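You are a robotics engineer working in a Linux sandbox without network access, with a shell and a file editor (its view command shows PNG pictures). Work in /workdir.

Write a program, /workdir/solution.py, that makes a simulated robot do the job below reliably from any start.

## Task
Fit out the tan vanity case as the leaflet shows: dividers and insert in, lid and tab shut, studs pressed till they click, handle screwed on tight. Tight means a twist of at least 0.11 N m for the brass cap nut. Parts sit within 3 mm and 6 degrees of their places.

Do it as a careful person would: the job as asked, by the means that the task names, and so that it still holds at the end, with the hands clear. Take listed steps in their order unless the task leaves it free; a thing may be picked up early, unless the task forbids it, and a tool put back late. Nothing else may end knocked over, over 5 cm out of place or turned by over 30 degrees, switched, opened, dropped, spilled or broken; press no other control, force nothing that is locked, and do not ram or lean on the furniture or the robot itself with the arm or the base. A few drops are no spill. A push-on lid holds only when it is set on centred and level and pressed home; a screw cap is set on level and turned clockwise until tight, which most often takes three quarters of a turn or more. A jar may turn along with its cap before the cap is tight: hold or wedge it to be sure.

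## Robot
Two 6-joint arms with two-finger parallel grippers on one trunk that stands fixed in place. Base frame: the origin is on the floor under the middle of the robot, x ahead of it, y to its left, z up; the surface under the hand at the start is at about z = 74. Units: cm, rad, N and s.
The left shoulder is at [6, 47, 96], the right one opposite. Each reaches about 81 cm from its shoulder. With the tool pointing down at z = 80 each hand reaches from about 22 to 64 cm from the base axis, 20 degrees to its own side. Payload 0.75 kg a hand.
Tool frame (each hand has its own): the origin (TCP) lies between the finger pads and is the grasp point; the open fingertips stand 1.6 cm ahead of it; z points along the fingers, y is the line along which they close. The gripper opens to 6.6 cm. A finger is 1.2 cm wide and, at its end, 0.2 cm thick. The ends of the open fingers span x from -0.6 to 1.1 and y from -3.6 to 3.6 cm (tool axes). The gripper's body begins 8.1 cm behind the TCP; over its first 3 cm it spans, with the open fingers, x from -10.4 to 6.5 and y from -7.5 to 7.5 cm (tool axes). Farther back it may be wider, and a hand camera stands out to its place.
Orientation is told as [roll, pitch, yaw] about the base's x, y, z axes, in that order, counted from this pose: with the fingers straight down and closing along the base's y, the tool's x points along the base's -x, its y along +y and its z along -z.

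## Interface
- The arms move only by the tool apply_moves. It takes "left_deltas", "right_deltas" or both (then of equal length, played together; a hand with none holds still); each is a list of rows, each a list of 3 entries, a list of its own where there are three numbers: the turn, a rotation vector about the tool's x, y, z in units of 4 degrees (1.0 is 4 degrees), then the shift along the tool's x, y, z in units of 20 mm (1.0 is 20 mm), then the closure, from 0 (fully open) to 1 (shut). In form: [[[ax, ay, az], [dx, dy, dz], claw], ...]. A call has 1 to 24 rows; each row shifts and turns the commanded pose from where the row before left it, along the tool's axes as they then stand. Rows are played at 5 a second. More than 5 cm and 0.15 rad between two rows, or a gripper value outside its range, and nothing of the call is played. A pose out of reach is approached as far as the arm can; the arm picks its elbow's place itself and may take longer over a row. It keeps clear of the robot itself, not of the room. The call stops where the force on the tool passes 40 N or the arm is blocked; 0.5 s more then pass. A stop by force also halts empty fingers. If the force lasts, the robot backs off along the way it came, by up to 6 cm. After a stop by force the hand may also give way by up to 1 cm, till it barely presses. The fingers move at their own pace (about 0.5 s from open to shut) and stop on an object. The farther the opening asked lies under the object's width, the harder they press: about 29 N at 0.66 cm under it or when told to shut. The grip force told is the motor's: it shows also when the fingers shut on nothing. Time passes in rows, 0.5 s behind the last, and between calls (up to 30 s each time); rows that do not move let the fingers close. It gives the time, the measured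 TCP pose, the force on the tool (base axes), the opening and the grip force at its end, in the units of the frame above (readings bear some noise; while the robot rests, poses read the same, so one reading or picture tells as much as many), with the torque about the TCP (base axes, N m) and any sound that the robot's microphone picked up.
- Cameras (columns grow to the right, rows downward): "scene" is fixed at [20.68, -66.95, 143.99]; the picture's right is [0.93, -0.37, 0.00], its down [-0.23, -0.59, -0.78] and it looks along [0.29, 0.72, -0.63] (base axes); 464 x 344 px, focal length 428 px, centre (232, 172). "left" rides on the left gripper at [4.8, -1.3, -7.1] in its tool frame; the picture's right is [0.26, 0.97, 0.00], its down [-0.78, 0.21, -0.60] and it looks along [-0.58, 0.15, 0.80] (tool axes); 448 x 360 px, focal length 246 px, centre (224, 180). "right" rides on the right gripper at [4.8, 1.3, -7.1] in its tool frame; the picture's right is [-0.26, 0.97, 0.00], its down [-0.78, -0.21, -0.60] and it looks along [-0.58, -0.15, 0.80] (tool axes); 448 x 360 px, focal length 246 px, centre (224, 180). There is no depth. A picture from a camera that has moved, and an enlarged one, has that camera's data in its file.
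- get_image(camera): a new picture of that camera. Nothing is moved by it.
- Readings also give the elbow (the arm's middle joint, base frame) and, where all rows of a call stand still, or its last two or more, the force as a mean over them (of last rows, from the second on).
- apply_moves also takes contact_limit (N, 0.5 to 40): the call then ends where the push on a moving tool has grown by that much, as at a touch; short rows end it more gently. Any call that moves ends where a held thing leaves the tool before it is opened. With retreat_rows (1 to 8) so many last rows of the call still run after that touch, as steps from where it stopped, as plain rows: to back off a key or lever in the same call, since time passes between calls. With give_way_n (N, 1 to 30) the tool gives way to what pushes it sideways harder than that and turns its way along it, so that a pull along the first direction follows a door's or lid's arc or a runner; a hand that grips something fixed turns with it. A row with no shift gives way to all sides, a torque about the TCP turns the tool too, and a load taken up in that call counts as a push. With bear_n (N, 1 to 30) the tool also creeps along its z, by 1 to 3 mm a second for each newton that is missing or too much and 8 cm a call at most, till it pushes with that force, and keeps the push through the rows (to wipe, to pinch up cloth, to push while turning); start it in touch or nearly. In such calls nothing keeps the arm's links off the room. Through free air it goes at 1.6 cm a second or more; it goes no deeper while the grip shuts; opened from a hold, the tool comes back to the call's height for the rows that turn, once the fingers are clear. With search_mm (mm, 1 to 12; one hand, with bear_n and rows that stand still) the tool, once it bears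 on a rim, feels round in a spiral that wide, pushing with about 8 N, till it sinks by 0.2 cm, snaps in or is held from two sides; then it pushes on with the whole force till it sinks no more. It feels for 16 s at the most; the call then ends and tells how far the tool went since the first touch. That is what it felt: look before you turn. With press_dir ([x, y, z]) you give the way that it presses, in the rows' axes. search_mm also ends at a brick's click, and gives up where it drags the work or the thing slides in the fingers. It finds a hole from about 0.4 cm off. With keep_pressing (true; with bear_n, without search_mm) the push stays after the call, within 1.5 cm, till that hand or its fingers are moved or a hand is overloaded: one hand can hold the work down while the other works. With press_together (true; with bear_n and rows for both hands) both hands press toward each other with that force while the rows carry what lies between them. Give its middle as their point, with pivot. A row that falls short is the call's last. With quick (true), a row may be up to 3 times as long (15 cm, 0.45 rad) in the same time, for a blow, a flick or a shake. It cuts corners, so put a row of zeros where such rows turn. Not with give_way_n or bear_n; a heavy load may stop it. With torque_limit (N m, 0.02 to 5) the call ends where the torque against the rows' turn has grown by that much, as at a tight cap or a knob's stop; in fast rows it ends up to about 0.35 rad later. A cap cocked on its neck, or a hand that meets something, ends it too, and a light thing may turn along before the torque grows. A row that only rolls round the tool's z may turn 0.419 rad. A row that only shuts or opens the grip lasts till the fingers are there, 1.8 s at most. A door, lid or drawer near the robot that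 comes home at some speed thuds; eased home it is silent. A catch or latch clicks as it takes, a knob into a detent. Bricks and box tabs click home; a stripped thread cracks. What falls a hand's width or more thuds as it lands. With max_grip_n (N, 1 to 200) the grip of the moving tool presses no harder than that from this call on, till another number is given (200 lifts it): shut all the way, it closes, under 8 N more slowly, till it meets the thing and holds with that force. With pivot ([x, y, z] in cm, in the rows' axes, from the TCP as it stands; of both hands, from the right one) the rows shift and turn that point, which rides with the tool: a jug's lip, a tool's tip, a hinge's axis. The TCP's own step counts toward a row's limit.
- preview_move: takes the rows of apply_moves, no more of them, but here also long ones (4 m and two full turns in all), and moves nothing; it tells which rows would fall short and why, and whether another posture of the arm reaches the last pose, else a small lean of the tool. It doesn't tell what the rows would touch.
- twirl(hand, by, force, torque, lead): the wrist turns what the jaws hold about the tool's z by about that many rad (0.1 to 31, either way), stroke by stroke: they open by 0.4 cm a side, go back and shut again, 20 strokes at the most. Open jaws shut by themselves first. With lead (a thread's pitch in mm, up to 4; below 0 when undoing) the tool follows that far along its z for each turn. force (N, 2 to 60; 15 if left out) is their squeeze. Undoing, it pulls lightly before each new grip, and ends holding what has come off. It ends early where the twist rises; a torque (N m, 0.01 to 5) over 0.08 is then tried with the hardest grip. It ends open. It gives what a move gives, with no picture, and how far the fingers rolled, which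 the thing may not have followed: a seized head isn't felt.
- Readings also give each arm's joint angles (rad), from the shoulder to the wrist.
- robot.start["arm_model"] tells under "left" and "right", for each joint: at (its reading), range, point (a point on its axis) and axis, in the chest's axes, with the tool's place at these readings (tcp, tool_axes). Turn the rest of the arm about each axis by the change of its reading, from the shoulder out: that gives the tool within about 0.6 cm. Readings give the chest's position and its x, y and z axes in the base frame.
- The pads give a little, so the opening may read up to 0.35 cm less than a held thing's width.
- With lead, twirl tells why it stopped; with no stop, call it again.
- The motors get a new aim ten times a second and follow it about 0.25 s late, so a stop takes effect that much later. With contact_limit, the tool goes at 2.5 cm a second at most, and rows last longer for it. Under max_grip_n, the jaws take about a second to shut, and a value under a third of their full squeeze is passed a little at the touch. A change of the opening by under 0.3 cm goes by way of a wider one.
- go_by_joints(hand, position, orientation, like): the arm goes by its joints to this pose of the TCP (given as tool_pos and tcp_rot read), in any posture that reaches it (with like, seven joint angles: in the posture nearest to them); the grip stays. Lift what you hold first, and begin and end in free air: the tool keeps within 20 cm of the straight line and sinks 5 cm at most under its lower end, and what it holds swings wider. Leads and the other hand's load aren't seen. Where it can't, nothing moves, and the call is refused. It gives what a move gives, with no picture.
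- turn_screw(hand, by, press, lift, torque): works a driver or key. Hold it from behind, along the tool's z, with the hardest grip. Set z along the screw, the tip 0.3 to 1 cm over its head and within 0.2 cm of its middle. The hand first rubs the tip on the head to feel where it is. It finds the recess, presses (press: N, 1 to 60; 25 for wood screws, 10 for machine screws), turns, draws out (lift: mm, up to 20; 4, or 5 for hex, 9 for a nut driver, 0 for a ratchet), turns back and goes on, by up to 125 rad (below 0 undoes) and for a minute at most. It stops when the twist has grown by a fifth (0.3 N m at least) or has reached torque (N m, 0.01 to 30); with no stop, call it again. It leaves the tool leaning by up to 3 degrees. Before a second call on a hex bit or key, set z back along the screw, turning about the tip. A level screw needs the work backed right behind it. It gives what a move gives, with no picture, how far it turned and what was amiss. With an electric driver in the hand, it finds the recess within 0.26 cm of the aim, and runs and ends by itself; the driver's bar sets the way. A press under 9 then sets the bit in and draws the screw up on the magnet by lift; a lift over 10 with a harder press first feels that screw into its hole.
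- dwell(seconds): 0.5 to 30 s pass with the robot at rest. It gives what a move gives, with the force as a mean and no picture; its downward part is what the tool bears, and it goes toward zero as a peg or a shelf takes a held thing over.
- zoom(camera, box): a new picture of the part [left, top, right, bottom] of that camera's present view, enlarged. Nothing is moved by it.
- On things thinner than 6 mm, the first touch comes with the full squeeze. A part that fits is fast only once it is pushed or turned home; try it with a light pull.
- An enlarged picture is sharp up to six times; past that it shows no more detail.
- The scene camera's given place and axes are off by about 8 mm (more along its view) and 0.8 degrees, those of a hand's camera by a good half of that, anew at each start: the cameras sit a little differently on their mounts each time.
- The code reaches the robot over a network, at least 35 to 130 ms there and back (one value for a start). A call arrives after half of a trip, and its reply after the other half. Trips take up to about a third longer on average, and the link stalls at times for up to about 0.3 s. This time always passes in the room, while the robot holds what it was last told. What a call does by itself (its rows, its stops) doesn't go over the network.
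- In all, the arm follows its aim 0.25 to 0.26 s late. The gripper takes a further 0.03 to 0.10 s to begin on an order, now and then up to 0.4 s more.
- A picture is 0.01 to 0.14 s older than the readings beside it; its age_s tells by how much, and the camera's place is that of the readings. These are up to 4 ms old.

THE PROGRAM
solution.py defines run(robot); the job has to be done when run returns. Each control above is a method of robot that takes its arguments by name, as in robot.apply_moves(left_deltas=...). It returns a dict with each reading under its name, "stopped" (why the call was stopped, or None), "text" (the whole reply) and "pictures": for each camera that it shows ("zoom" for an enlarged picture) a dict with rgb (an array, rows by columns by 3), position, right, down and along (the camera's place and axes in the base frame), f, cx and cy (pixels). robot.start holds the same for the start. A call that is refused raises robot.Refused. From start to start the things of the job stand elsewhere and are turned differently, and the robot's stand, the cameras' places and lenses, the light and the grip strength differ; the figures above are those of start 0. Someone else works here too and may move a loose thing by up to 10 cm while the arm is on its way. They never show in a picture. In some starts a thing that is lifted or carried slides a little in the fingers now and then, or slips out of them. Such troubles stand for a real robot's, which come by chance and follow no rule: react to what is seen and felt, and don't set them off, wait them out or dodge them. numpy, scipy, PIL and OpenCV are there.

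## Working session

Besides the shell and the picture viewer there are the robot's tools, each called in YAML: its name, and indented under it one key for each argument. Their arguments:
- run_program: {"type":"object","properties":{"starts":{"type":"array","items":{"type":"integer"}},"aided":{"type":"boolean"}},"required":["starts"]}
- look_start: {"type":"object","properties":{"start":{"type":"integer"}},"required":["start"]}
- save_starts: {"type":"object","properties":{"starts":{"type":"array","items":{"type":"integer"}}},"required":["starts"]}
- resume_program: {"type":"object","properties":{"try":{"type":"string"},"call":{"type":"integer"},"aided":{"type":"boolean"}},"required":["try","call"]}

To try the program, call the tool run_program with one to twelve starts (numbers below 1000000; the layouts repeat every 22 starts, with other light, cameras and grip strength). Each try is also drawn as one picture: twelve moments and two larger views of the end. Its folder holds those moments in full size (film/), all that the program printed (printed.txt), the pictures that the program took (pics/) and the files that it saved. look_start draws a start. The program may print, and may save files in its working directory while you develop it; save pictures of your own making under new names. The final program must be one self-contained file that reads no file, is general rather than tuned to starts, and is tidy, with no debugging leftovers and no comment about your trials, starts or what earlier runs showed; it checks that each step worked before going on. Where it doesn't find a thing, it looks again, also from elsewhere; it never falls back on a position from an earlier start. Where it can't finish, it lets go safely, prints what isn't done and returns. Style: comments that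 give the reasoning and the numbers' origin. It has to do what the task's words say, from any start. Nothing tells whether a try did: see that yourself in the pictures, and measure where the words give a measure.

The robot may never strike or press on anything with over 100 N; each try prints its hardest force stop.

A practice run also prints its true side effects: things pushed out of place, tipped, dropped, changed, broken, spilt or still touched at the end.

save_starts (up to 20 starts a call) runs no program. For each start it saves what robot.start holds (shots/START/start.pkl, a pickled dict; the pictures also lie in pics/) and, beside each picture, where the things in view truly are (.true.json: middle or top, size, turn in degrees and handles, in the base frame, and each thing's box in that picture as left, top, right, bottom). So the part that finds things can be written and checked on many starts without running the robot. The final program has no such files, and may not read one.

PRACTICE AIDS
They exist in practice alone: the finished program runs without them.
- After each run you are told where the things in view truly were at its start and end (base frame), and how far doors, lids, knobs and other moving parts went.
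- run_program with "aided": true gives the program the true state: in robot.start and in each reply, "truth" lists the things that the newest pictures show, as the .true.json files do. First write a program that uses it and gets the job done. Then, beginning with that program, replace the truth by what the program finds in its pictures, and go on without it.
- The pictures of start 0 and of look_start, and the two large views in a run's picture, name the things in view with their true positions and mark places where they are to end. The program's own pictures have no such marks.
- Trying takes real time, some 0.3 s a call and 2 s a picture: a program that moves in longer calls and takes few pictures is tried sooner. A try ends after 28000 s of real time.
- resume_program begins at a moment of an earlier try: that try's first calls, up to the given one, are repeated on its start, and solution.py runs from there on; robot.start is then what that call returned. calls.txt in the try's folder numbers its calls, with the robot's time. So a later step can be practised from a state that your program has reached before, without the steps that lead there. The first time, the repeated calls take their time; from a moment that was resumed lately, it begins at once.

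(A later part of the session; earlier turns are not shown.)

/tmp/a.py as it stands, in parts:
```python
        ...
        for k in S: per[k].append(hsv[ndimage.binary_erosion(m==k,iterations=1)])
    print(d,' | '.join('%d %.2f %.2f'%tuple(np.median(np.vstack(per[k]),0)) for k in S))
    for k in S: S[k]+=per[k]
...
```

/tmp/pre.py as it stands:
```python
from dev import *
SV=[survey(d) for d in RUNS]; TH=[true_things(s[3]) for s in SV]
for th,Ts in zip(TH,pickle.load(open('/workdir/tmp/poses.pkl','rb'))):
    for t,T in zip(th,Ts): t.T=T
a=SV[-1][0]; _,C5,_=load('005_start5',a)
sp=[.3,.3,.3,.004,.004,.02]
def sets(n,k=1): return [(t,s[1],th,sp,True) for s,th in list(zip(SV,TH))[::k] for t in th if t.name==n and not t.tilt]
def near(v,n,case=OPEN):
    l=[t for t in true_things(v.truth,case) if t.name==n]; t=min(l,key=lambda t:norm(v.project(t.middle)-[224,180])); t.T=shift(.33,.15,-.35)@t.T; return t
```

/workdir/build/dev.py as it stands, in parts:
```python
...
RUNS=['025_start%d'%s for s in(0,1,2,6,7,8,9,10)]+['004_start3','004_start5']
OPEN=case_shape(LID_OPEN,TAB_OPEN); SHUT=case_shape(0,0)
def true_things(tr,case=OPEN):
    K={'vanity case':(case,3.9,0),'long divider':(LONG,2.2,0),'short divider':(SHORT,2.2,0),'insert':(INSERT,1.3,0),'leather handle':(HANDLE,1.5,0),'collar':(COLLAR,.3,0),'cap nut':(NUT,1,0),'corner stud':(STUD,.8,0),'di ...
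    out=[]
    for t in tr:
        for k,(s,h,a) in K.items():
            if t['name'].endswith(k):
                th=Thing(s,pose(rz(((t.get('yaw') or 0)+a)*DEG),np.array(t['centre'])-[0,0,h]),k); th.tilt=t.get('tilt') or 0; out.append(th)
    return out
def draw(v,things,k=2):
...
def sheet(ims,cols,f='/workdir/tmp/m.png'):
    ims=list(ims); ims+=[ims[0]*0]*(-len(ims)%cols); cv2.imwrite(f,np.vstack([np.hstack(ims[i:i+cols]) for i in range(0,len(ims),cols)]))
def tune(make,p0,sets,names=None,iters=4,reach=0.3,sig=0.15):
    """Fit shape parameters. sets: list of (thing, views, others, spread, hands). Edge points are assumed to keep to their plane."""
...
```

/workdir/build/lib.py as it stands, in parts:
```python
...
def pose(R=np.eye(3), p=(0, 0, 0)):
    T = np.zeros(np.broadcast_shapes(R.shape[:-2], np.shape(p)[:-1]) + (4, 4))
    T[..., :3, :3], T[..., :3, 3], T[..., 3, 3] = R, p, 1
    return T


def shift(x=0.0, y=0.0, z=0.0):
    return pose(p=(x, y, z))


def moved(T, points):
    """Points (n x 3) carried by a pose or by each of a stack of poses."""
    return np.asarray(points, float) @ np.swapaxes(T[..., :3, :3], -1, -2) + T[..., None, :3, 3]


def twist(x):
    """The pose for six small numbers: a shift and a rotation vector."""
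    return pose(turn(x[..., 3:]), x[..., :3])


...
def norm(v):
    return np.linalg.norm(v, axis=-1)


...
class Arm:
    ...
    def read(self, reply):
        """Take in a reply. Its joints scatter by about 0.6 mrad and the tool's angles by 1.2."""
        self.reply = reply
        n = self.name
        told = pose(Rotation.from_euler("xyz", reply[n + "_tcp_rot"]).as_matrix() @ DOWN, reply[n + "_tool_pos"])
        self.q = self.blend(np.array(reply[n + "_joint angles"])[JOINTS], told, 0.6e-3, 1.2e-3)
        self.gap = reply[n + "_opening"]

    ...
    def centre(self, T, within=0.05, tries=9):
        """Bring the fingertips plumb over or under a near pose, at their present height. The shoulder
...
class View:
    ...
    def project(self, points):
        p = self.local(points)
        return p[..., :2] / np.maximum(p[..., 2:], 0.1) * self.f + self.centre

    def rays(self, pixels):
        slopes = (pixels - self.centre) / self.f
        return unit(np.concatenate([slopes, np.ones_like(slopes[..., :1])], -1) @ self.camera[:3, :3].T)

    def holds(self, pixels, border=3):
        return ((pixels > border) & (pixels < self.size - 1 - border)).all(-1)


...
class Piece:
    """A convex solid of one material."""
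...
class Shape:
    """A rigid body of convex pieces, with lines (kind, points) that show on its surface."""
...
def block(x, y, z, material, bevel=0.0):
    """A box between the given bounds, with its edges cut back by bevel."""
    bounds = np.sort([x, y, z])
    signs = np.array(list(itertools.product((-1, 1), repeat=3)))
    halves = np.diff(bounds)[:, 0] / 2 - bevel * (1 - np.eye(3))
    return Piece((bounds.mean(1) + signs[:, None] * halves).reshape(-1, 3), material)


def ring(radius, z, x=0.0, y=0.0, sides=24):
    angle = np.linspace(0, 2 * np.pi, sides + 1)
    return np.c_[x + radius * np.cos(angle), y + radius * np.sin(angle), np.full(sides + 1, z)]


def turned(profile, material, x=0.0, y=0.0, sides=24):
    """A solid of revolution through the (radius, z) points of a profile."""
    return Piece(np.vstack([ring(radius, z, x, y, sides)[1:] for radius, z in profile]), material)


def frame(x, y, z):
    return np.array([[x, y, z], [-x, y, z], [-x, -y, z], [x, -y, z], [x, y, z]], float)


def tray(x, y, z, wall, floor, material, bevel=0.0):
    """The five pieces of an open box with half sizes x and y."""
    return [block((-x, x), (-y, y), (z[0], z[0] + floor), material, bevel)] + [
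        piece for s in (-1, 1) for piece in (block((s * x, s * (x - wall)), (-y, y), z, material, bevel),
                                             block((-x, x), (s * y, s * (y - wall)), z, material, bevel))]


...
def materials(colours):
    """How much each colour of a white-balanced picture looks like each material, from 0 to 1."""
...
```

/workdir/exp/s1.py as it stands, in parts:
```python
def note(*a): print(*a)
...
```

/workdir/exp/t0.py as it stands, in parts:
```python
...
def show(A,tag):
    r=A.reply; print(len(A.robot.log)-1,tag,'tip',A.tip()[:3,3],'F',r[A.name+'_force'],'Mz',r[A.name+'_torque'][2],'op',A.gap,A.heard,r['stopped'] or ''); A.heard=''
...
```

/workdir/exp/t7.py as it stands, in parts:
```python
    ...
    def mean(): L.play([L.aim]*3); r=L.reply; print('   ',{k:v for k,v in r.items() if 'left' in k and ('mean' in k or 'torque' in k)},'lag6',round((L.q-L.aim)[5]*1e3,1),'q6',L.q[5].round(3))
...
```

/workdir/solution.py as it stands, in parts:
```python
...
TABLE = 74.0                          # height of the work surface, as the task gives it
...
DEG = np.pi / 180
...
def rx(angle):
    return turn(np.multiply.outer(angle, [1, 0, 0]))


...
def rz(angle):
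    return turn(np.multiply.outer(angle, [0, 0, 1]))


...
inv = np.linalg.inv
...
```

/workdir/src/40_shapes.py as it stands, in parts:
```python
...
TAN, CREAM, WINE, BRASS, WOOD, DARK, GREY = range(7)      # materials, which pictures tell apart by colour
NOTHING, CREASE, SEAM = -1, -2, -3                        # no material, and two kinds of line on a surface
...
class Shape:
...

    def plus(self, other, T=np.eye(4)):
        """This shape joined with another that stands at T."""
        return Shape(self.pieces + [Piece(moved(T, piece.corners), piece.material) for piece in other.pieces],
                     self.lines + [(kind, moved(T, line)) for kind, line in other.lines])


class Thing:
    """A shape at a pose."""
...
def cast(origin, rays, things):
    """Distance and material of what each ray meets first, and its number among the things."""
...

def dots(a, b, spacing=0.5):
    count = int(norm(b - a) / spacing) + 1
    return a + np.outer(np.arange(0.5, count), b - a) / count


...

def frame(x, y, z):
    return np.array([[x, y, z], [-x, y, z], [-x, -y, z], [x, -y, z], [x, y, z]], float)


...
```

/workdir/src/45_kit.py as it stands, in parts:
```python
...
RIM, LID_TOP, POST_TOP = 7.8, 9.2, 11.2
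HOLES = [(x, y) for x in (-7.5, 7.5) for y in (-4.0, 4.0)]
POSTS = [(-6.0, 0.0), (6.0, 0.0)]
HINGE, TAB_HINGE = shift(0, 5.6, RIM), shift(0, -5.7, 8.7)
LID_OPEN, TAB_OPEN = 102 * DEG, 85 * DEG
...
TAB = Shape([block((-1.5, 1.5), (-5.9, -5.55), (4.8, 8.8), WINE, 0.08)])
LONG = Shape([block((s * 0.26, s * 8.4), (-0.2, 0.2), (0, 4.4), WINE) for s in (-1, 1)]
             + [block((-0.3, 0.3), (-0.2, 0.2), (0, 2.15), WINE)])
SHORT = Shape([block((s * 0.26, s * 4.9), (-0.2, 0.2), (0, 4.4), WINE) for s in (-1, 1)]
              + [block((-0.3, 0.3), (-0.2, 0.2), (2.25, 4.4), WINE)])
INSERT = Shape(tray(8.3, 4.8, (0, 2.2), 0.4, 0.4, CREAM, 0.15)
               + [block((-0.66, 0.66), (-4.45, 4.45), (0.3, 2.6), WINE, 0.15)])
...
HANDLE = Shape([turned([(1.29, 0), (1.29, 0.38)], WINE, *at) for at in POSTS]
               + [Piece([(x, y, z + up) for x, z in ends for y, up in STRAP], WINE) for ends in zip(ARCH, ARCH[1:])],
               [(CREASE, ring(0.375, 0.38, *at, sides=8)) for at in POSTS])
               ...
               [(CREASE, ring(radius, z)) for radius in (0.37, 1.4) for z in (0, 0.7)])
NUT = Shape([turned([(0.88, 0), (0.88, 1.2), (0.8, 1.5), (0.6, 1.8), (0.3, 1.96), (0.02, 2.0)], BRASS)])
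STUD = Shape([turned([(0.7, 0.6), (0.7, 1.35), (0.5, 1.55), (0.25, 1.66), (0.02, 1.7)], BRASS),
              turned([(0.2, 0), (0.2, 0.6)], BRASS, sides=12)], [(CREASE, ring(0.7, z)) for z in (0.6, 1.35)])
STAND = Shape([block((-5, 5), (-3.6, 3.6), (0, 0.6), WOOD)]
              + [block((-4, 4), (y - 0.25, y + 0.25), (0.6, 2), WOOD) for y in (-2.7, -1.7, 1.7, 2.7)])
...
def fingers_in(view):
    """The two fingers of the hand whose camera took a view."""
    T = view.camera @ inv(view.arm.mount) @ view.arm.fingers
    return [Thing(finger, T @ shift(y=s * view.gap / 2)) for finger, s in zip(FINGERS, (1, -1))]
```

View /workdir/tmp/m.png

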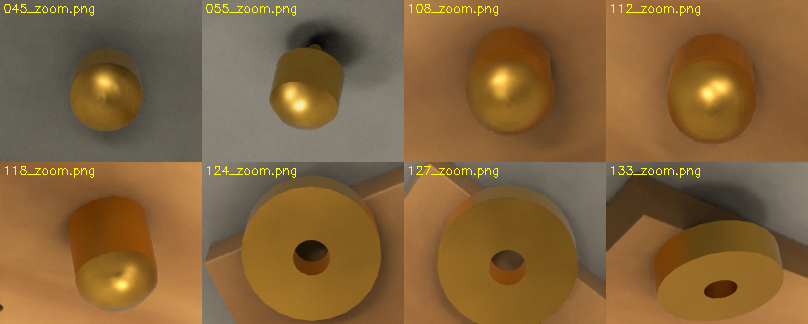

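```bash
cd /workdir; python - <<'E'
s=open('src/45_kit.py').read()
a=s.index('HINGE, TAB_HINGE ='); b=s.index('LONG = Shape')
s=s[:a]+'''HINGE, TAB_HINGE = shift(0, 5.625, RIM), shift(0, -5.74, 8.81)
LID_OPEN, TAB_OPEN = 101.7 * DEG, 85 * DEG
BODY = Shape(tray(8.95, 5.47, (0, 7.9), 0.5, 0.5, TAN, 0.24) + [block((-8.26, 8.26), (-4.75, 4.75), (0.5, 0.53), CREAM)]
             + [block((-8.31, 8.31), (s * 4.94, s * 4.97), (0.84, 7.57), CREAM) for s in (-1, 1)]
             + [block((s * 8.42, s * 8.45), (-4.85, 4.85), (0.84, 7.57), CREAM) for s in (-1, 1)])
LID = Shape([block((-8.97, 8.97), (-5.52, 5.52), (RIM, LID_TOP), TAN, 0.1),
             block((-6.8, 6.8), (-3.55, 3.55), (RIM - 0.03, RIM), CREAM)]
            + [turned([(0.3, LID_TOP), (0.3, POST_TOP - 0.15), (0.2, POST_TOP)], BRASS, *at, sides=12) for at in POSTS]
            + [turned([(0.26, LID_TOP), (0.26, LID_TOP + 0.01)], DARK, *at, sides=16) for at in HOLES],
            [(SEAM, frame(8.5, 5.0, LID_TOP))])
TAB = Shape([Piece([(x, y, z) for y in (-5.9, -5.58) for x, z in
                    [(-1.46, 8.85), (1.46, 8.85), *ring(1.46, 0, 0, 6.06, 12)[6:, :2]]], WINE)])
'''+s[b:]
open('src/45_kit.py','w').write(s)
E
tools/mk; cd build; cat /tmp/pre.py > /tmp/a.py; cat >> /tmp/a.py <<'E'
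for n in ['vanity case','divider stand','collar','cap nut','corner stud']:
    q=[]
    for t,views,others,spread,hands in sets(n): q.append(fit(t,views,others,spread,0.4))
    print(n,np.round(q,2))
ims=[]
V={v.n:v for v in C5}
for n,k in ((45,'corner stud'),(55,'corner stud'),(108,'cap nut'),(112,'cap nut'),(118,'cap nut'),(124,'collar'),(127,'collar'),(133,'collar')):
    v=V[n]; t=near(v,k); q=fit(t,[v],[],[.3,.3,.05,.01,.01,.01],0.4,False); print(n,q,t.T[:3,3]); ims.append(draw(v,[t],1))
sheet(ims,4)
E
python - </tmp/a.py
```

```text
vanity case [0.58 0.67 0.59 0.63 0.59 0.73 0.64 0.67 0.57 0.57]
divider stand [0.64 0.61 0.6  0.68 0.66 0.67 0.63 0.63 0.65 0.54]
collar [0.57 0.63 0.62 0.71 0.62 0.61 0.66 0.66 0.63 0.67 0.69 0.59 0.66 0.69 0.68 0.54 0.65 0.67 0.59]
cap nut [0.85 0.84 0.81 0.78 0.88 0.88 0.85 0.81 0.88 0.86 0.81 0.85 0.83 0.78 0.77 0.82 0.81 0.8 ]
corner stud [0.68 0.67 0.69 0.69 0.69 0.72 0.66 0.67 0.6  0.61 0.65 0.77 0.74 0.76 0.74 0.68 0.7  0.73 0.72 0.78 0.76 0.74 0.64 0.63 0.68 0.63 0.67 0.71 0.69 0.78 0.69 0.65 0.64 0.69 0.74 0.67 0.67 0.68 0.69]
45 0.5231440631206478 [26.84 -3.57 73.66]
55 0.4524828875239457 [26.88 -3.81 73.68]
108 0.25691392440148014 [ 45.98 -12.27  74.66]
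112 0.28179993456752594 [ 45.95 -12.16  74.66]
118 0.3466446630958666 [ 46.08 -12.09  74.67]
124 0.5916746863968468 [ 37.37 -14.29  74.7 ]
127 0.4854600706474721 [ 37.36 -14.22  74.69]
133 0.5491546637983931 [ 37.49 -14.09  74.72]
```

View /workdir/tmp/m.png

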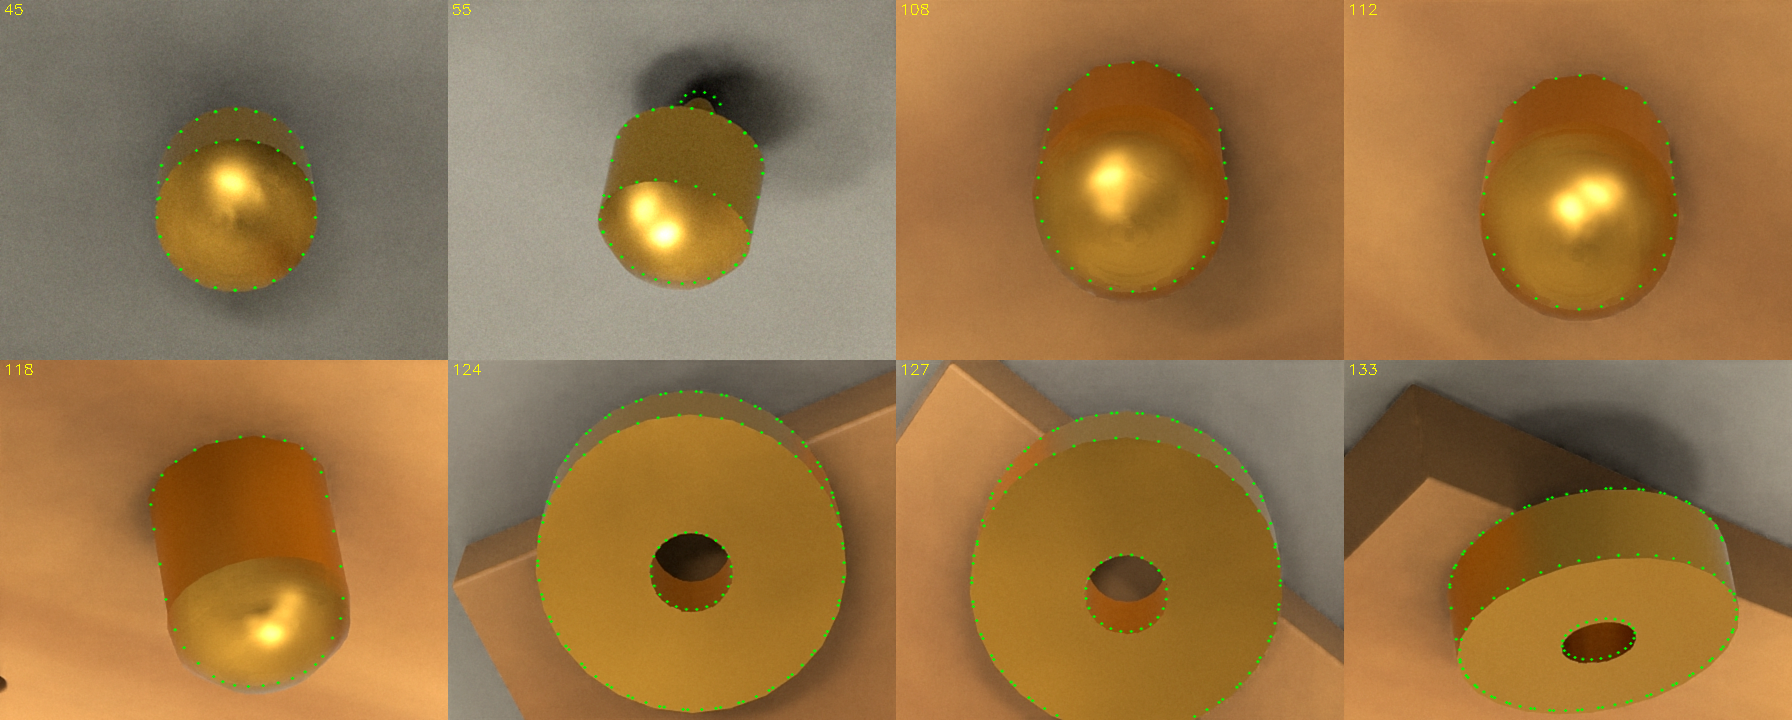

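```bash
cd /workdir/build; cat /tmp/pre.py > /tmp/a.py; cat >> /tmp/a.py <<'E'
V={v.n:v for v in C5}
def dome(r,z,h): return [(r*np.cos(a*DEG),z+h*np.sin(a*DEG)) for a in (0,25,50,70,88)]
def nut(p): return Shape([turned([(p[0],0)]+dome(p[0],p[1],p[2]),BRASS)],[(CREASE,ring(p[0],p[1]))])
def stud(p): return Shape([turned([(p[0],p[3])]+dome(p[0],p[1],p[2]),BRASS),turned([(0.12,0),(0.2,0.15),(0.2,p[3])],BRASS,sides=12)],[(CREASE,ring(p[0],z)) for z in (p[1],p[3])])
def col(p): return Shape([turned([(p[0], 0), (p[0], p[1])], BRASS, sides=32)],[(CREASE, ring(radius, z)) for radius in (p[2], p[0]) for z in (0, p[1])])
s2=[.3,.3,.1,.01,.01,.01]
print(sorted(V))
ims=[]
for name,mk,p0,groups in (('cap nut',nut,[.88,1.55,.45],[(108,112,118)]),('corner stud',stud,[.7,1.35,.35,.6],[(45,49,55)]),('collar',col,[1.4,.7,.37],[(124,127,133)])):
    S=[(near(V[g[0]],name),[V[n] for n in g],[],s2,False) for g in groups]
    print(name); p=tune(mk,p0,S*3+sets(name,3),reach=0.2)
    for t,vs,*_ in S:
        print(fit(t,vs,[],s2,0.3,False),t.T[:3,3]); ims+=[draw(v,[t],1) for v in vs]
sheet(ims,3)
E
python - </tmp/a.py
```

```text
[4, 7, 9, 11, 15, 16, 17, 19, 20, 21, 24, 25, 26, 28, 29, 30, 34, 35, 36, 44, 45, 48, 49, 54, 55, 60, 63, 68, 73, 76, 81, 86, 91, 92, 94, 95, 100, 101, 107, 108, 111, 112, 117, 118, 123, 124, 126, 127, 132, 133]
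cap nut
q 0.564 [0.86, 1.496, 0.373]
q 0.594 [0.855, 1.519, 0.31]
q 0.598 [0.853, 1.536, 0.271]
q 0.596 [0.851, 1.546, 0.239]
sd [0.002, 0.011, 0.02]
0.28499291396581733 [ 45.9  -12.26  74.85]
corner stud
q 0.676 [0.679, 1.308, 0.278, 0.565]
q 0.694 [0.676, 1.315, 0.205, 0.555]
q 0.688 [0.674, 1.318, 0.158, 0.549]
q 0.684 [0.673, 1.314, 0.139, 0.543]
sd [0.002, 0.011, 0.018, 0.012]
0.5190734116049076 [26.72 -3.59 73.97]
collar
q 0.614 [1.392, 0.659, 0.322]
q 0.617 [1.391, 0.657, 0.317]
q 0.616 [1.392, 0.656, 0.314]
q 0.615 [1.392, 0.656, 0.311]
sd [0.002, 0.007, 0.003]
0.483095321204789 [ 37.32 -14.28  74.94]
```

View /workdir/tmp/m.png

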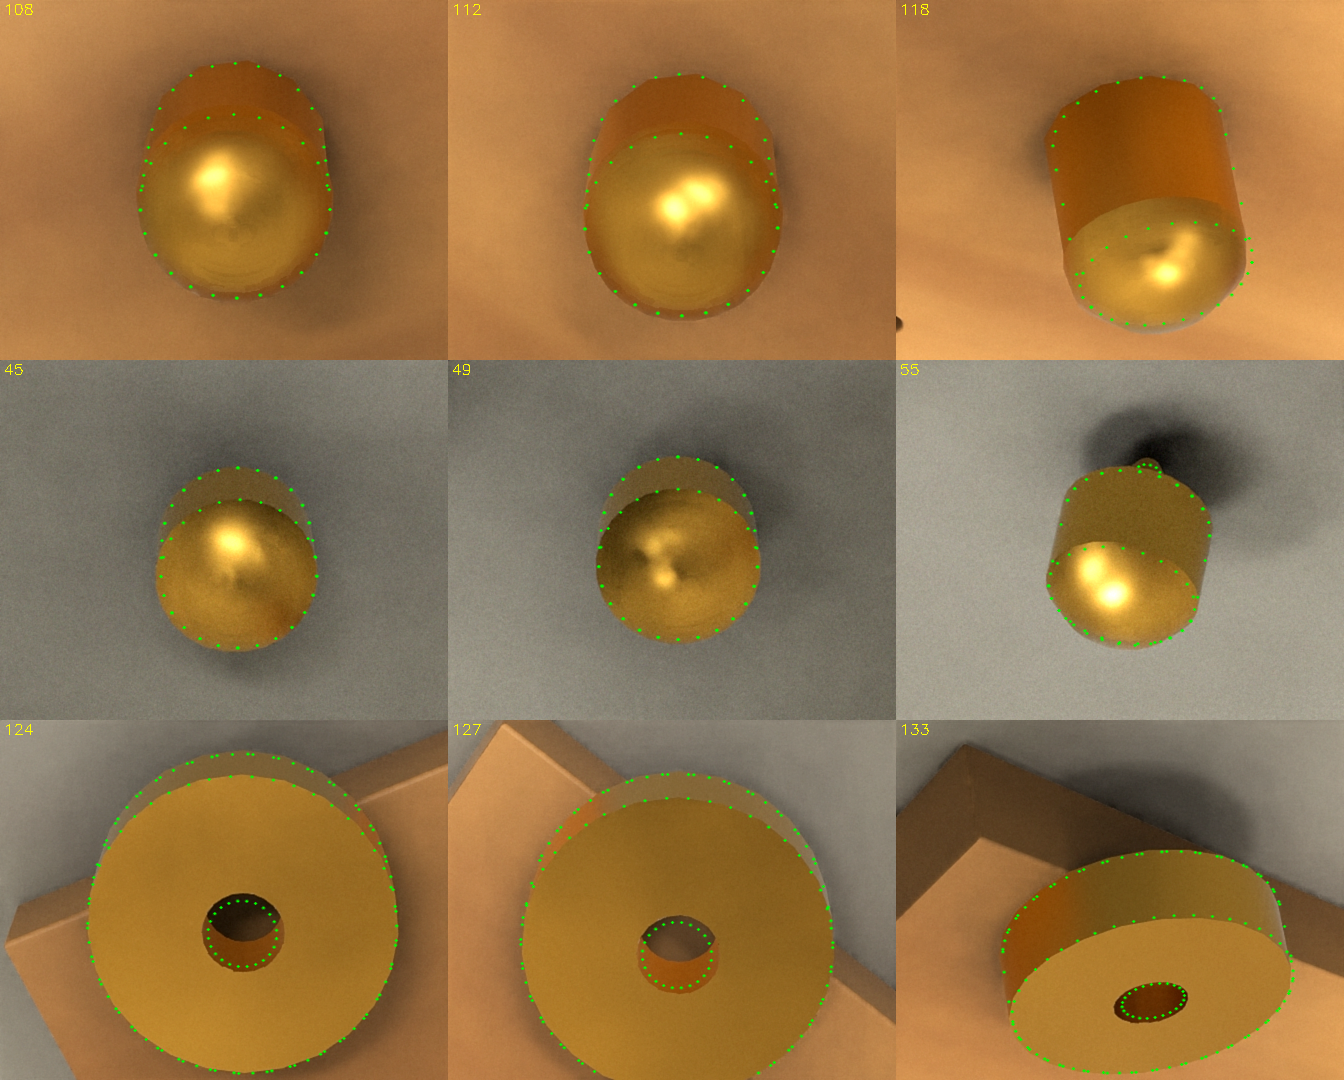

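```bash
cd /workdir; python - <<'E'
s=open('src/45_kit.py').read()
a=s.index('NUT = Shape'); b=s.index('STAND = Shape')
s=s[:a]+'''NUT = Shape([turned([(0.88, 0)] + dome(0.88, 1.3, 2.0), BRASS)], [(CREASE, ring(0.88, z)) for z in (0, 1.3)])
STUD = Shape([turned([(0.69, 0.56)] + dome(0.69, 1.32, 1.64), BRASS),
              turned([(0.15, 0), (0.2, 0.1), (0.2, 0.56)], BRASS, sides=12)],
             [(CREASE, ring(0.69, z)) for z in (0.56, 1.32)])
'''+s[b:]
open('src/45_kit.py','w').write(s)
s=open('src/40_shapes.py').read()
s=s.replace('''def frame(x, y, z):''','''def dome(radius, foot, top):
    return [(radius * np.cos(a * DEG), foot + (top - foot) * np.sin(a * DEG)) for a in (0, 25, 50, 70, 88)]


def frame(x, y, z):''')
open('src/40_shapes.py','w').write(s)
E
tools/mk; cd build; cat /tmp/pre.py > /tmp/a.py; cat >> /tmp/a.py <<'E'
print({t['name']:t['size'] for t in SV[0][3]})
for s,th,r in zip(SV,TH,RUNS):
    tt=true_things(s[3]); P=[];D=[];N=[]
    for t,u in zip(th,tt):
        if t.tilt or 'stand' in t.name: continue
        q=fit(t,s[1],th,[.3,.3,.5,.01,.01,.02],0.4); P.append(u.T[:3,3]); D.append(t.T[:3,3]-u.T[:3,3]); N.append(t.name.split()[-1][:3])
    P=np.array(P);D=np.array(D); A=np.c_[np.ones(len(P)),P[:,:2]-[45,10]]; c=np.linalg.lstsq(A,D[:,2],rcond=None)[0]
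    print(r,np.round(c*[1,1e3,1e3],2),' '.join('%s%+.0f'%(n,100*d) for n,d in sorted(zip(N,D[:,2]-A@c))))
V={v.n:v for v in C5}
ims=[]
for n in (4,7,9,11,60,63,68,73,76,81,86,91):
    ims.append(draw(V[n],[t for t in TH[-1] if 'stand' in t.name],1))
sheet(ims,4)
E
python - </tmp/a.py
```

```text
Traceback (most recent call last):
  File "<stdin>", line 10, in <module>
KeyError: 'size'
```

View /workdir/tmp/m.png

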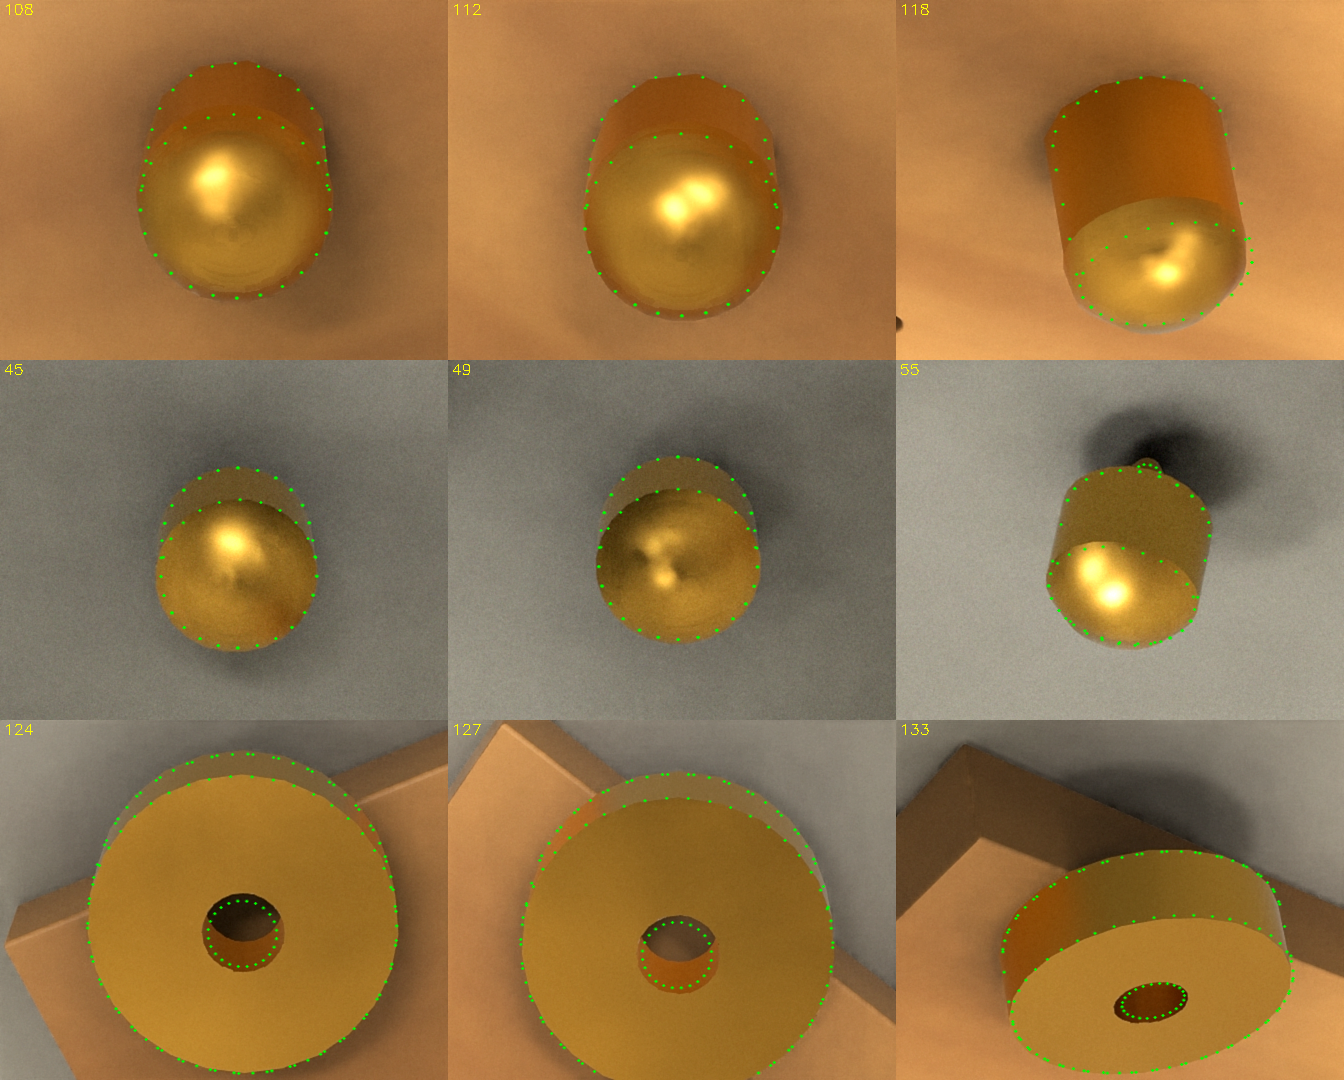

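```bash
cd /workdir/build; sed -i "s/print({t\['name'\]:t\['size'\] for t in SV\[0\]\[3\]})/print({t['name'][-12:]:[v for k,v in t.items() if k not in('name','centre','box','yaw','camera','boxes')] for t in SV[0][3]})/; s/for n in (4,7,9,11,60,63,68,73,76,81,86,91)/for n in (4,7,60,63,68,73,76,81)/" /tmp/a.py; python - </tmp/a.py | cut -c1-900
```

```text
{' vanity case': [[18.0, 11.0, 7.8], 0, [74.0, 81.8]], 'long divider': [[16.8, 0.4, 4.4], 0, [74.6, 79.0]], 'hort divider': [[9.8, 0.4, 4.4], 0, [74.6, 79.0]], 'llery insert': [[16.7, 9.7, 2.6], 0, [74.0, 76.6]], 'ather handle': [[14.6, 2.6, 3.0], 0, [74.0, 77.0]], 'andle collar': [[2.8, 2.8, 0.7], 0, [74.0, 74.7]], 'rass cap nut': [[1.8, 1.8, 2.0], 0, [74.0, 76.0]], ' corner stud': [[1.4, 1.4, 1.7], 0, [74.0, 75.7]], 'closing tab': ['turns', [-0.31, -0.95, 0.0], [43.7, 12.2, 92.7], 85.0, [0.0, 100.0]], 'ity case lid': [[[45.5, 16.8, 92.5]], 'turns', [-0.31, -0.95, 0.0], [46.9, 11.2, 81.8], 102.0, [0.0, 102.0]], 'ivider stand': [[7.2, 10.0, 2.0], 0, [74.0, 76.0]], 'n oil bottle': [[2.8, 2.8, 6.6], 0, [74.0, 80.6]], 'eaner bottle': [[2.8, 2.8, 7.4], 0, [74.0, 81.4]], 'suede eraser': [[2.6, 2.6, 3.0], 0, [74.0, 77.0]], 'roller cheek': [[1.4, 6.8, 4.6], 0, [74.0, 78.6]], 'paint trough': [[5
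025_start0 [-0.05  0.55 -5.43] cas-3 col-6 col-4 div-3 div+1 han+5 ins+1 nut-2 stu+2 stu+2 stu+3 stu+3
025_start1 [0.13 4.76 0.62] cas-2 col-5 col-5 div-4 div-1 han+3 ins-0 nut+4 stu+1 stu+1 stu+3 stu+5
025_start2 [ 0.11  0.22 -0.78] cas-1 col-9 col-9 div-12 div-9 han+10 ins+6 nut+1 nut+2 stu+4 stu+7 stu+8
025_start6 [-0.45 -6.34 -1.3 ] cas-4 col-5 col-2 div-4 div+2 han+5 ins-5 nut+1 nut+2 stu+1 stu+1 stu+3 stu+3
025_start7 [ 0.06 -0.72 -3.92] cas+1 col-4 div-7 div+0 han+3 ins-3 nut-1 nut+4 stu-3 stu+1 stu+1 stu+5
025_start8 [ 0.38 11.43 -2.8 ] cas-5 col-3 col-1 div-3 div-0 han+8 ins-0 nut+2 nut+4 stu-2 stu-1 stu-0 stu+1
025_start9 [-0.05 -1.22 -2.13] cas-2 col-8 col-1 div-6 div-2 han+8 ins-6 nut-2 nut+4 stu-2 stu+5 stu+6 stu+8
025_start10 [ 0.16 -1.43  0.67] cas-2 col-2 col-1 div-7 div-2 han+6 ins-3 nut-3 nut-1 stu-1 stu+1 stu+6 stu+8
004_start3 [ 0.04  1.18 -1.23] cas-5 col-7 col-2 div-5 div-5 han+4 ins-6 nut+2 nut+3 stu+4 stu+5 stu+6 stu+6
004_start5 [-0.36 -7.62 -7.96] cas-1 col-8 col-1 div-8 div+2 han+5 ins-2 nut-1 nut+1 stu+0 stu+3 stu+4 stu+5
```

```bash
cd /workdir; python - <<'E'
s=open('src/45_kit.py').read()
s=s.replace('(0.69, 0.56)] + dome(0.69, 1.32, 1.64)','(0.69, 0.6)] + dome(0.69, 1.36, 1.68)').replace('(0.2, 0.56)]','(0.2, 0.6)]').replace('(0.56, 1.32)','(0.6, 1.36)')
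open('src/45_kit.py','w').write(s)
s=open('src/40_shapes.py').read()
s=s.replace('''    def plus(self, other''','''    def layer(self, inner, outer, count):
        """Evenly spread points whose distance from the shape is between inner and outer."""
        low, high = self.corners.min(0) - outer, self.corners.max(0) + outer
        points = np.random.default_rng(0).uniform(low, high, (20000, 3))
        distance = self.distance(points)
        return thinned(points[(distance > inner) & (distance < outer)][:2000], count)

    def plus(self, other''')
s=s.replace('''def dots(a, b''','''def thinned(points, count):
    """So many of the points, each the farthest from those before it."""
    chosen, gaps = [], norm(points - points.mean(0)) + 1e3
    for _ in range(min(count, len(points))):
        chosen.append(gaps.argmax())
        gaps = np.minimum(gaps, norm(points - points[chosen[-1]]))
    return points[chosen]


def dots(a, b''')
open('src/40_shapes.py','w').write(s)
E
cat > src/55_find.py <<'E'


# ---------------------------------------------------------------- finding things

ROOM = np.array([[16, -58, TABLE - 1], [78, 66, TABLE + 25]])     # the part of the table that the arms can reach


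class Votes:
    """A grid over a box of space that tells how much each cell looks like something in the views that
    show it. judge(view, colours, expected) gives each pixel's likeness and the weight of its vote;
    expected is the material of the known thing that the pixel should show."""

    def __init__(self, views, known, box, cell, judge):
        self.low, self.cell = box[0], cell
        self.places = np.stack(np.meshgrid(*[np.arange(a, b, cell) for a, b in box.T], indexing="ij"), -1)
        flat = self.places.reshape(len(self.places), -1, 3).astype(np.float32)
        total, count = np.zeros((2,) + flat.shape[:2], np.float32)
        for view in views:
            coarse = np.mgrid[1.5:view.size[0]:4, 1.5:view.size[1]:4].T
            depth, expected = [
                np.kron(values.reshape(coarse.shape[:2]), np.ones((4, 4)))[:view.size[1], :view.size[0]] for values in
                cast(view.camera[:3, 3], view.rays(coarse).reshape(-1, 3), known + fingers_in(view))[:2]]
            like, weight = judge(view.rgb / view.arm.white, expected)
            local = cv2.transform(flat, inv(view.camera)[:3])
            pixels = local[..., :2] / np.maximum(local[..., 2:], 0.1) * view.f + view.centre.astype(np.float32)
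            seen = cv2.remap(np.dstack([like, weight, np.minimum(depth, 999)]).astype(np.float32), pixels, None,
                             cv2.INTER_NEAREST)
            weight = seen[..., 1] * (np.einsum("...i,...i", local, local) < seen[..., 2] ** 2) * (local[..., 2] > 3)
            total, count = total + weight * seen[..., 0], count + weight
        self.share, self.count = [values.reshape(self.places.shape[:3]) for values in (total / (count + 0.5), count)]

    def at(self, points):
        return ndimage.map_coordinates(self.share, np.moveaxis(points - self.low, -1, 0) / self.cell, order=1)


def votes_for(shape, views, known, box, cell):
    """Votes for a shape's materials. Pixels that a known thing of such a material explains don't vote."""
    wanted = list({piece.material for piece in shape.pieces} - {DARK})

    def judge(colours, expected):
        explained = cv2.dilate(np.isin(expected, wanted).astype(np.uint8), np.ones((5, 5)))
        return materials(colours)[..., wanted].max(2), 1 - explained

    return Votes(views, known, box, cell, judge)


def guesses(shape, votes, tilt, count):
    """Up to count distinct poses, with scores, at which a shape is well voted for and the space round it
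    is not. It lies tipped by tilt about its length, or anyhow if that is None. The search is by
    evolution: the better of many random poses are kept and varied by ever smaller steps."""
    chance = np.random.default_rng(0)
    solid, halo = shape.layer(-0.3, 0, 60), shape.layer(1.2 * votes.cell, 2 * votes.cell + 0.05 * shape.radius, 60)

    def score(T):
        return votes.at(moved(T, solid)).mean(-1) - 0.7 * votes.at(moved(T, halo)).mean(-1)

    number = int(500 * shape.radius)
    odds = votes.share.ravel().astype(float) ** 6 + 1e-12
    seeds = chance.choice(votes.places.reshape(-1, 3), number, p=odds / odds.sum())
    R = (Rotation.random(number, 0).as_matrix() if tilt is None else rz(chance.uniform(0, 7, number)) @ rx(tilt))
    T = pose(R, seeds) @ pose(p=-chance.choice(solid, number))
    freedom = np.r_[1, 1, 1, np.array([tilt is None, tilt is None, 1]) * 1.5 / shape.radius] * votes.cell
    scores = score(T)
    for keep, step in zip(np.geomspace(number / 10, 12, 14).astype(int), np.geomspace(2, 0.15, 14)):
        T = T[np.argsort(-scores)[:keep], None]
        change = chance.normal(size=(keep, 12, 6)) * np.linspace(0, step, 12)[:, None] * freedom
        middle = pose(p=moved(T, [shape.middle])[..., 0, :])
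        T = middle @ twist(change) @ inv(middle) @ T
        scores = score(T)
        T, scores = T[np.arange(keep), scores.argmax(1)], scores.max(1)
    found = []
    for k in np.argsort(-scores):
        if all(shape.distance(moved(inv(other) @ T[k], shape.corners)).max() > 1.5 * votes.cell for _, other in found):
            found.append((scores[k], T[k]))
    return found[:count]


def best_views(views, place, count=10):
    """The views that show a place largest."""
    showing = [view for view in views if view.holds(view.project(place), 10) and view.local(place)[2] > 3]
    return sorted(showing, key=lambda view: view.local(place)[2] / view.f)[:count]


def find(shapes, views, known, box, tilts=(0, np.pi / 2, np.pi, None)):
    """The thing of one of these shapes that best explains what the views show in a box, or None."""
    cell = 0.2 if np.ptp(box, axis=0).max() < 8 else 0.5 if shapes[0].radius < 11 else 0.8
    votes, best, top = votes_for(shapes[0], views, known, box, cell), None, 0
    for tilt, shape in itertools.product(tilts, shapes):
        for score, T in guesses(shape, votes, tilt, 3):
            thing = Thing(shape, T)
            if score < 0.12 or score + 0.8 < top:
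                continue
            shown = best_views(views, thing.middle)
            for reach in (2 * cell, cell):
                lean = 0.02 if tilt == 0 else 0.15
                quality = fit(thing, shown, known, [reach] * 3 + [lean, lean, 0.15], reach)
            merit = quality + score - 0.08 * (tilt != 0)              # in doubt, a part stands upright
            note("   ", shapes.index(shape), tilt, "%.2f %.2f" % (score, quality), thing.T[:3, 3], thing.T[:3, 2])
            if quality > 0.3 and merit > top:
                best, top, thing.merit = thing, merit, merit
    return best


def brass_spots(views, known, box):
    """Places where something small and brassy lies, the likeliest first."""
    votes = votes_for(STUD, views, known, box, 0.5)
    blob = ndimage.gaussian_filter(votes.share, 0.8) - 0.7 * ndimage.gaussian_filter(votes.share, 3.0)
    peaks = (blob == ndimage.maximum_filter(blob, 5)) & (blob > 0.15)
    return votes.places[peaks][np.argsort(-blob[peaks])]


def around(place, half):
    return place + np.outer([-1, 1], half * np.ones(3))
E
tools/mk; cd build; cat /tmp/pre.py > /tmp/a.py; cat >> /tmp/a.py <<'E'
low=ROOM.copy(); low[1,2]=82
def err(t,u): return t.shape.distance(moved(inv(u.T)@t.T,t.shape.corners)).max()
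for s,th,r in list(zip(SV,TH,RUNS)):
    known=[]; o=[]; t0=time.time()
    for sh,box in ((OPEN,ROOM),(STAND,low),(LONG,low),(SHORT,low),(INSERT,low),(HANDLE,low)):
        t=find([sh],s[1],known,box,(0,))
        if t is None: o.append('NONE'); continue
        known.append(t); o.append('%.2f/%.2f'%(t.merit,min([err(t,u) for u in th if u.shape is sh]+[99])))
    print(r,o,'%.0f s'%(time.time()-t0),flush=True)
E
python - </tmp/a.py
```

```text
025_start0 ['1.10/0.06', '1.12/39.40', 'NONE', 'NONE', '1.41/0.21', '1.45/0.13'] 12 s
025_start1 ['1.13/0.07', '1.10/38.51', 'NONE', '0.87/9.48', '1.32/0.08', '1.31/0.16'] 11 s
025_start2 ['1.11/0.09', '1.03/51.93', '1.10/0.11', '0.80/1.54', '1.26/0.27', '1.37/0.03'] 11 s
025_start6 ['1.20/0.03', '1.10/43.76', '1.23/0.06', 'NONE', '1.36/0.24', '1.49/0.19'] 11 s
025_start7 ['1.13/0.08', '1.02/46.60', '1.24/0.06', 'NONE', '1.38/0.30', '1.49/0.08'] 11 s
025_start8 ['1.23/0.06', '1.07/47.82', '1.19/0.04', 'NONE', '1.39/0.29', '1.47/0.23'] 10 s
025_start9 ['1.07/0.12', '1.05/48.72', '1.18/0.04', 'NONE', '1.32/0.28', '1.42/0.11'] 10 s
025_start10 ['1.12/0.13', '1.12/36.82', '1.11/0.04', '0.79/34.16', '1.29/0.20', '1.47/0.05'] 10 s
004_start3 ['1.13/0.04', '1.07/41.96', '1.03/0.04', '0.78/23.94', '1.28/0.23', '1.44/0.19'] 10 s
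004_start5 ['1.07/0.08', '1.03/47.98', '1.07/0.13', 'NONE', '1.33/0.42', '1.45/0.14'] 10 s
```

```bash
cd /workdir/build; cat /tmp/pre.py > /tmp/a.py; cat >> /tmp/a.py <<'E'
for s in SV:
    tt={t.name:t for t in true_things(s[3])}
    print([ (np.round((inv(tt['divider stand'].T)@tt[k].T)[:3,3],1).tolist()) for k in ('long divider','short divider')],end=' ')
th=[t for t in TH[-1] if 'divider' in t.name]; st=[t for t in th if 'stand' in t.name][0]
sheet([draw(v,th,2)[:600] for v in best_views(C5,st.middle,2)],2)
E
python - </tmp/a.py
```

```text
[[-0.1, 2.2, 0.6], [-0.0, -2.2, 0.6]] [[-0.1, 2.2, 0.6], [-0.1, -2.2, 0.6]] [[-0.1, 2.2, 0.6], [-0.1, -2.2, 0.6]] [[0.0, 2.2, 0.6], [-0.0, -2.2, 0.6]] [[-0.0, 2.3, 0.6], [0.0, -2.1, 0.6]] [[-0.1, 2.2, 0.6], [-0.0, -2.1, 0.6]] [[-0.0, 2.2, 0.6], [0.0, -2.2, 0.6]] [[-0.0, 2.2, 0.6], [-0.0, -2.2, 0.6]] [[0.0, 2.2, 0.6], [-0.0, -2.2, 0.6]] [[-0.0, 2.2, 0.6], [0.0, -2.2, 0.6]] 
```

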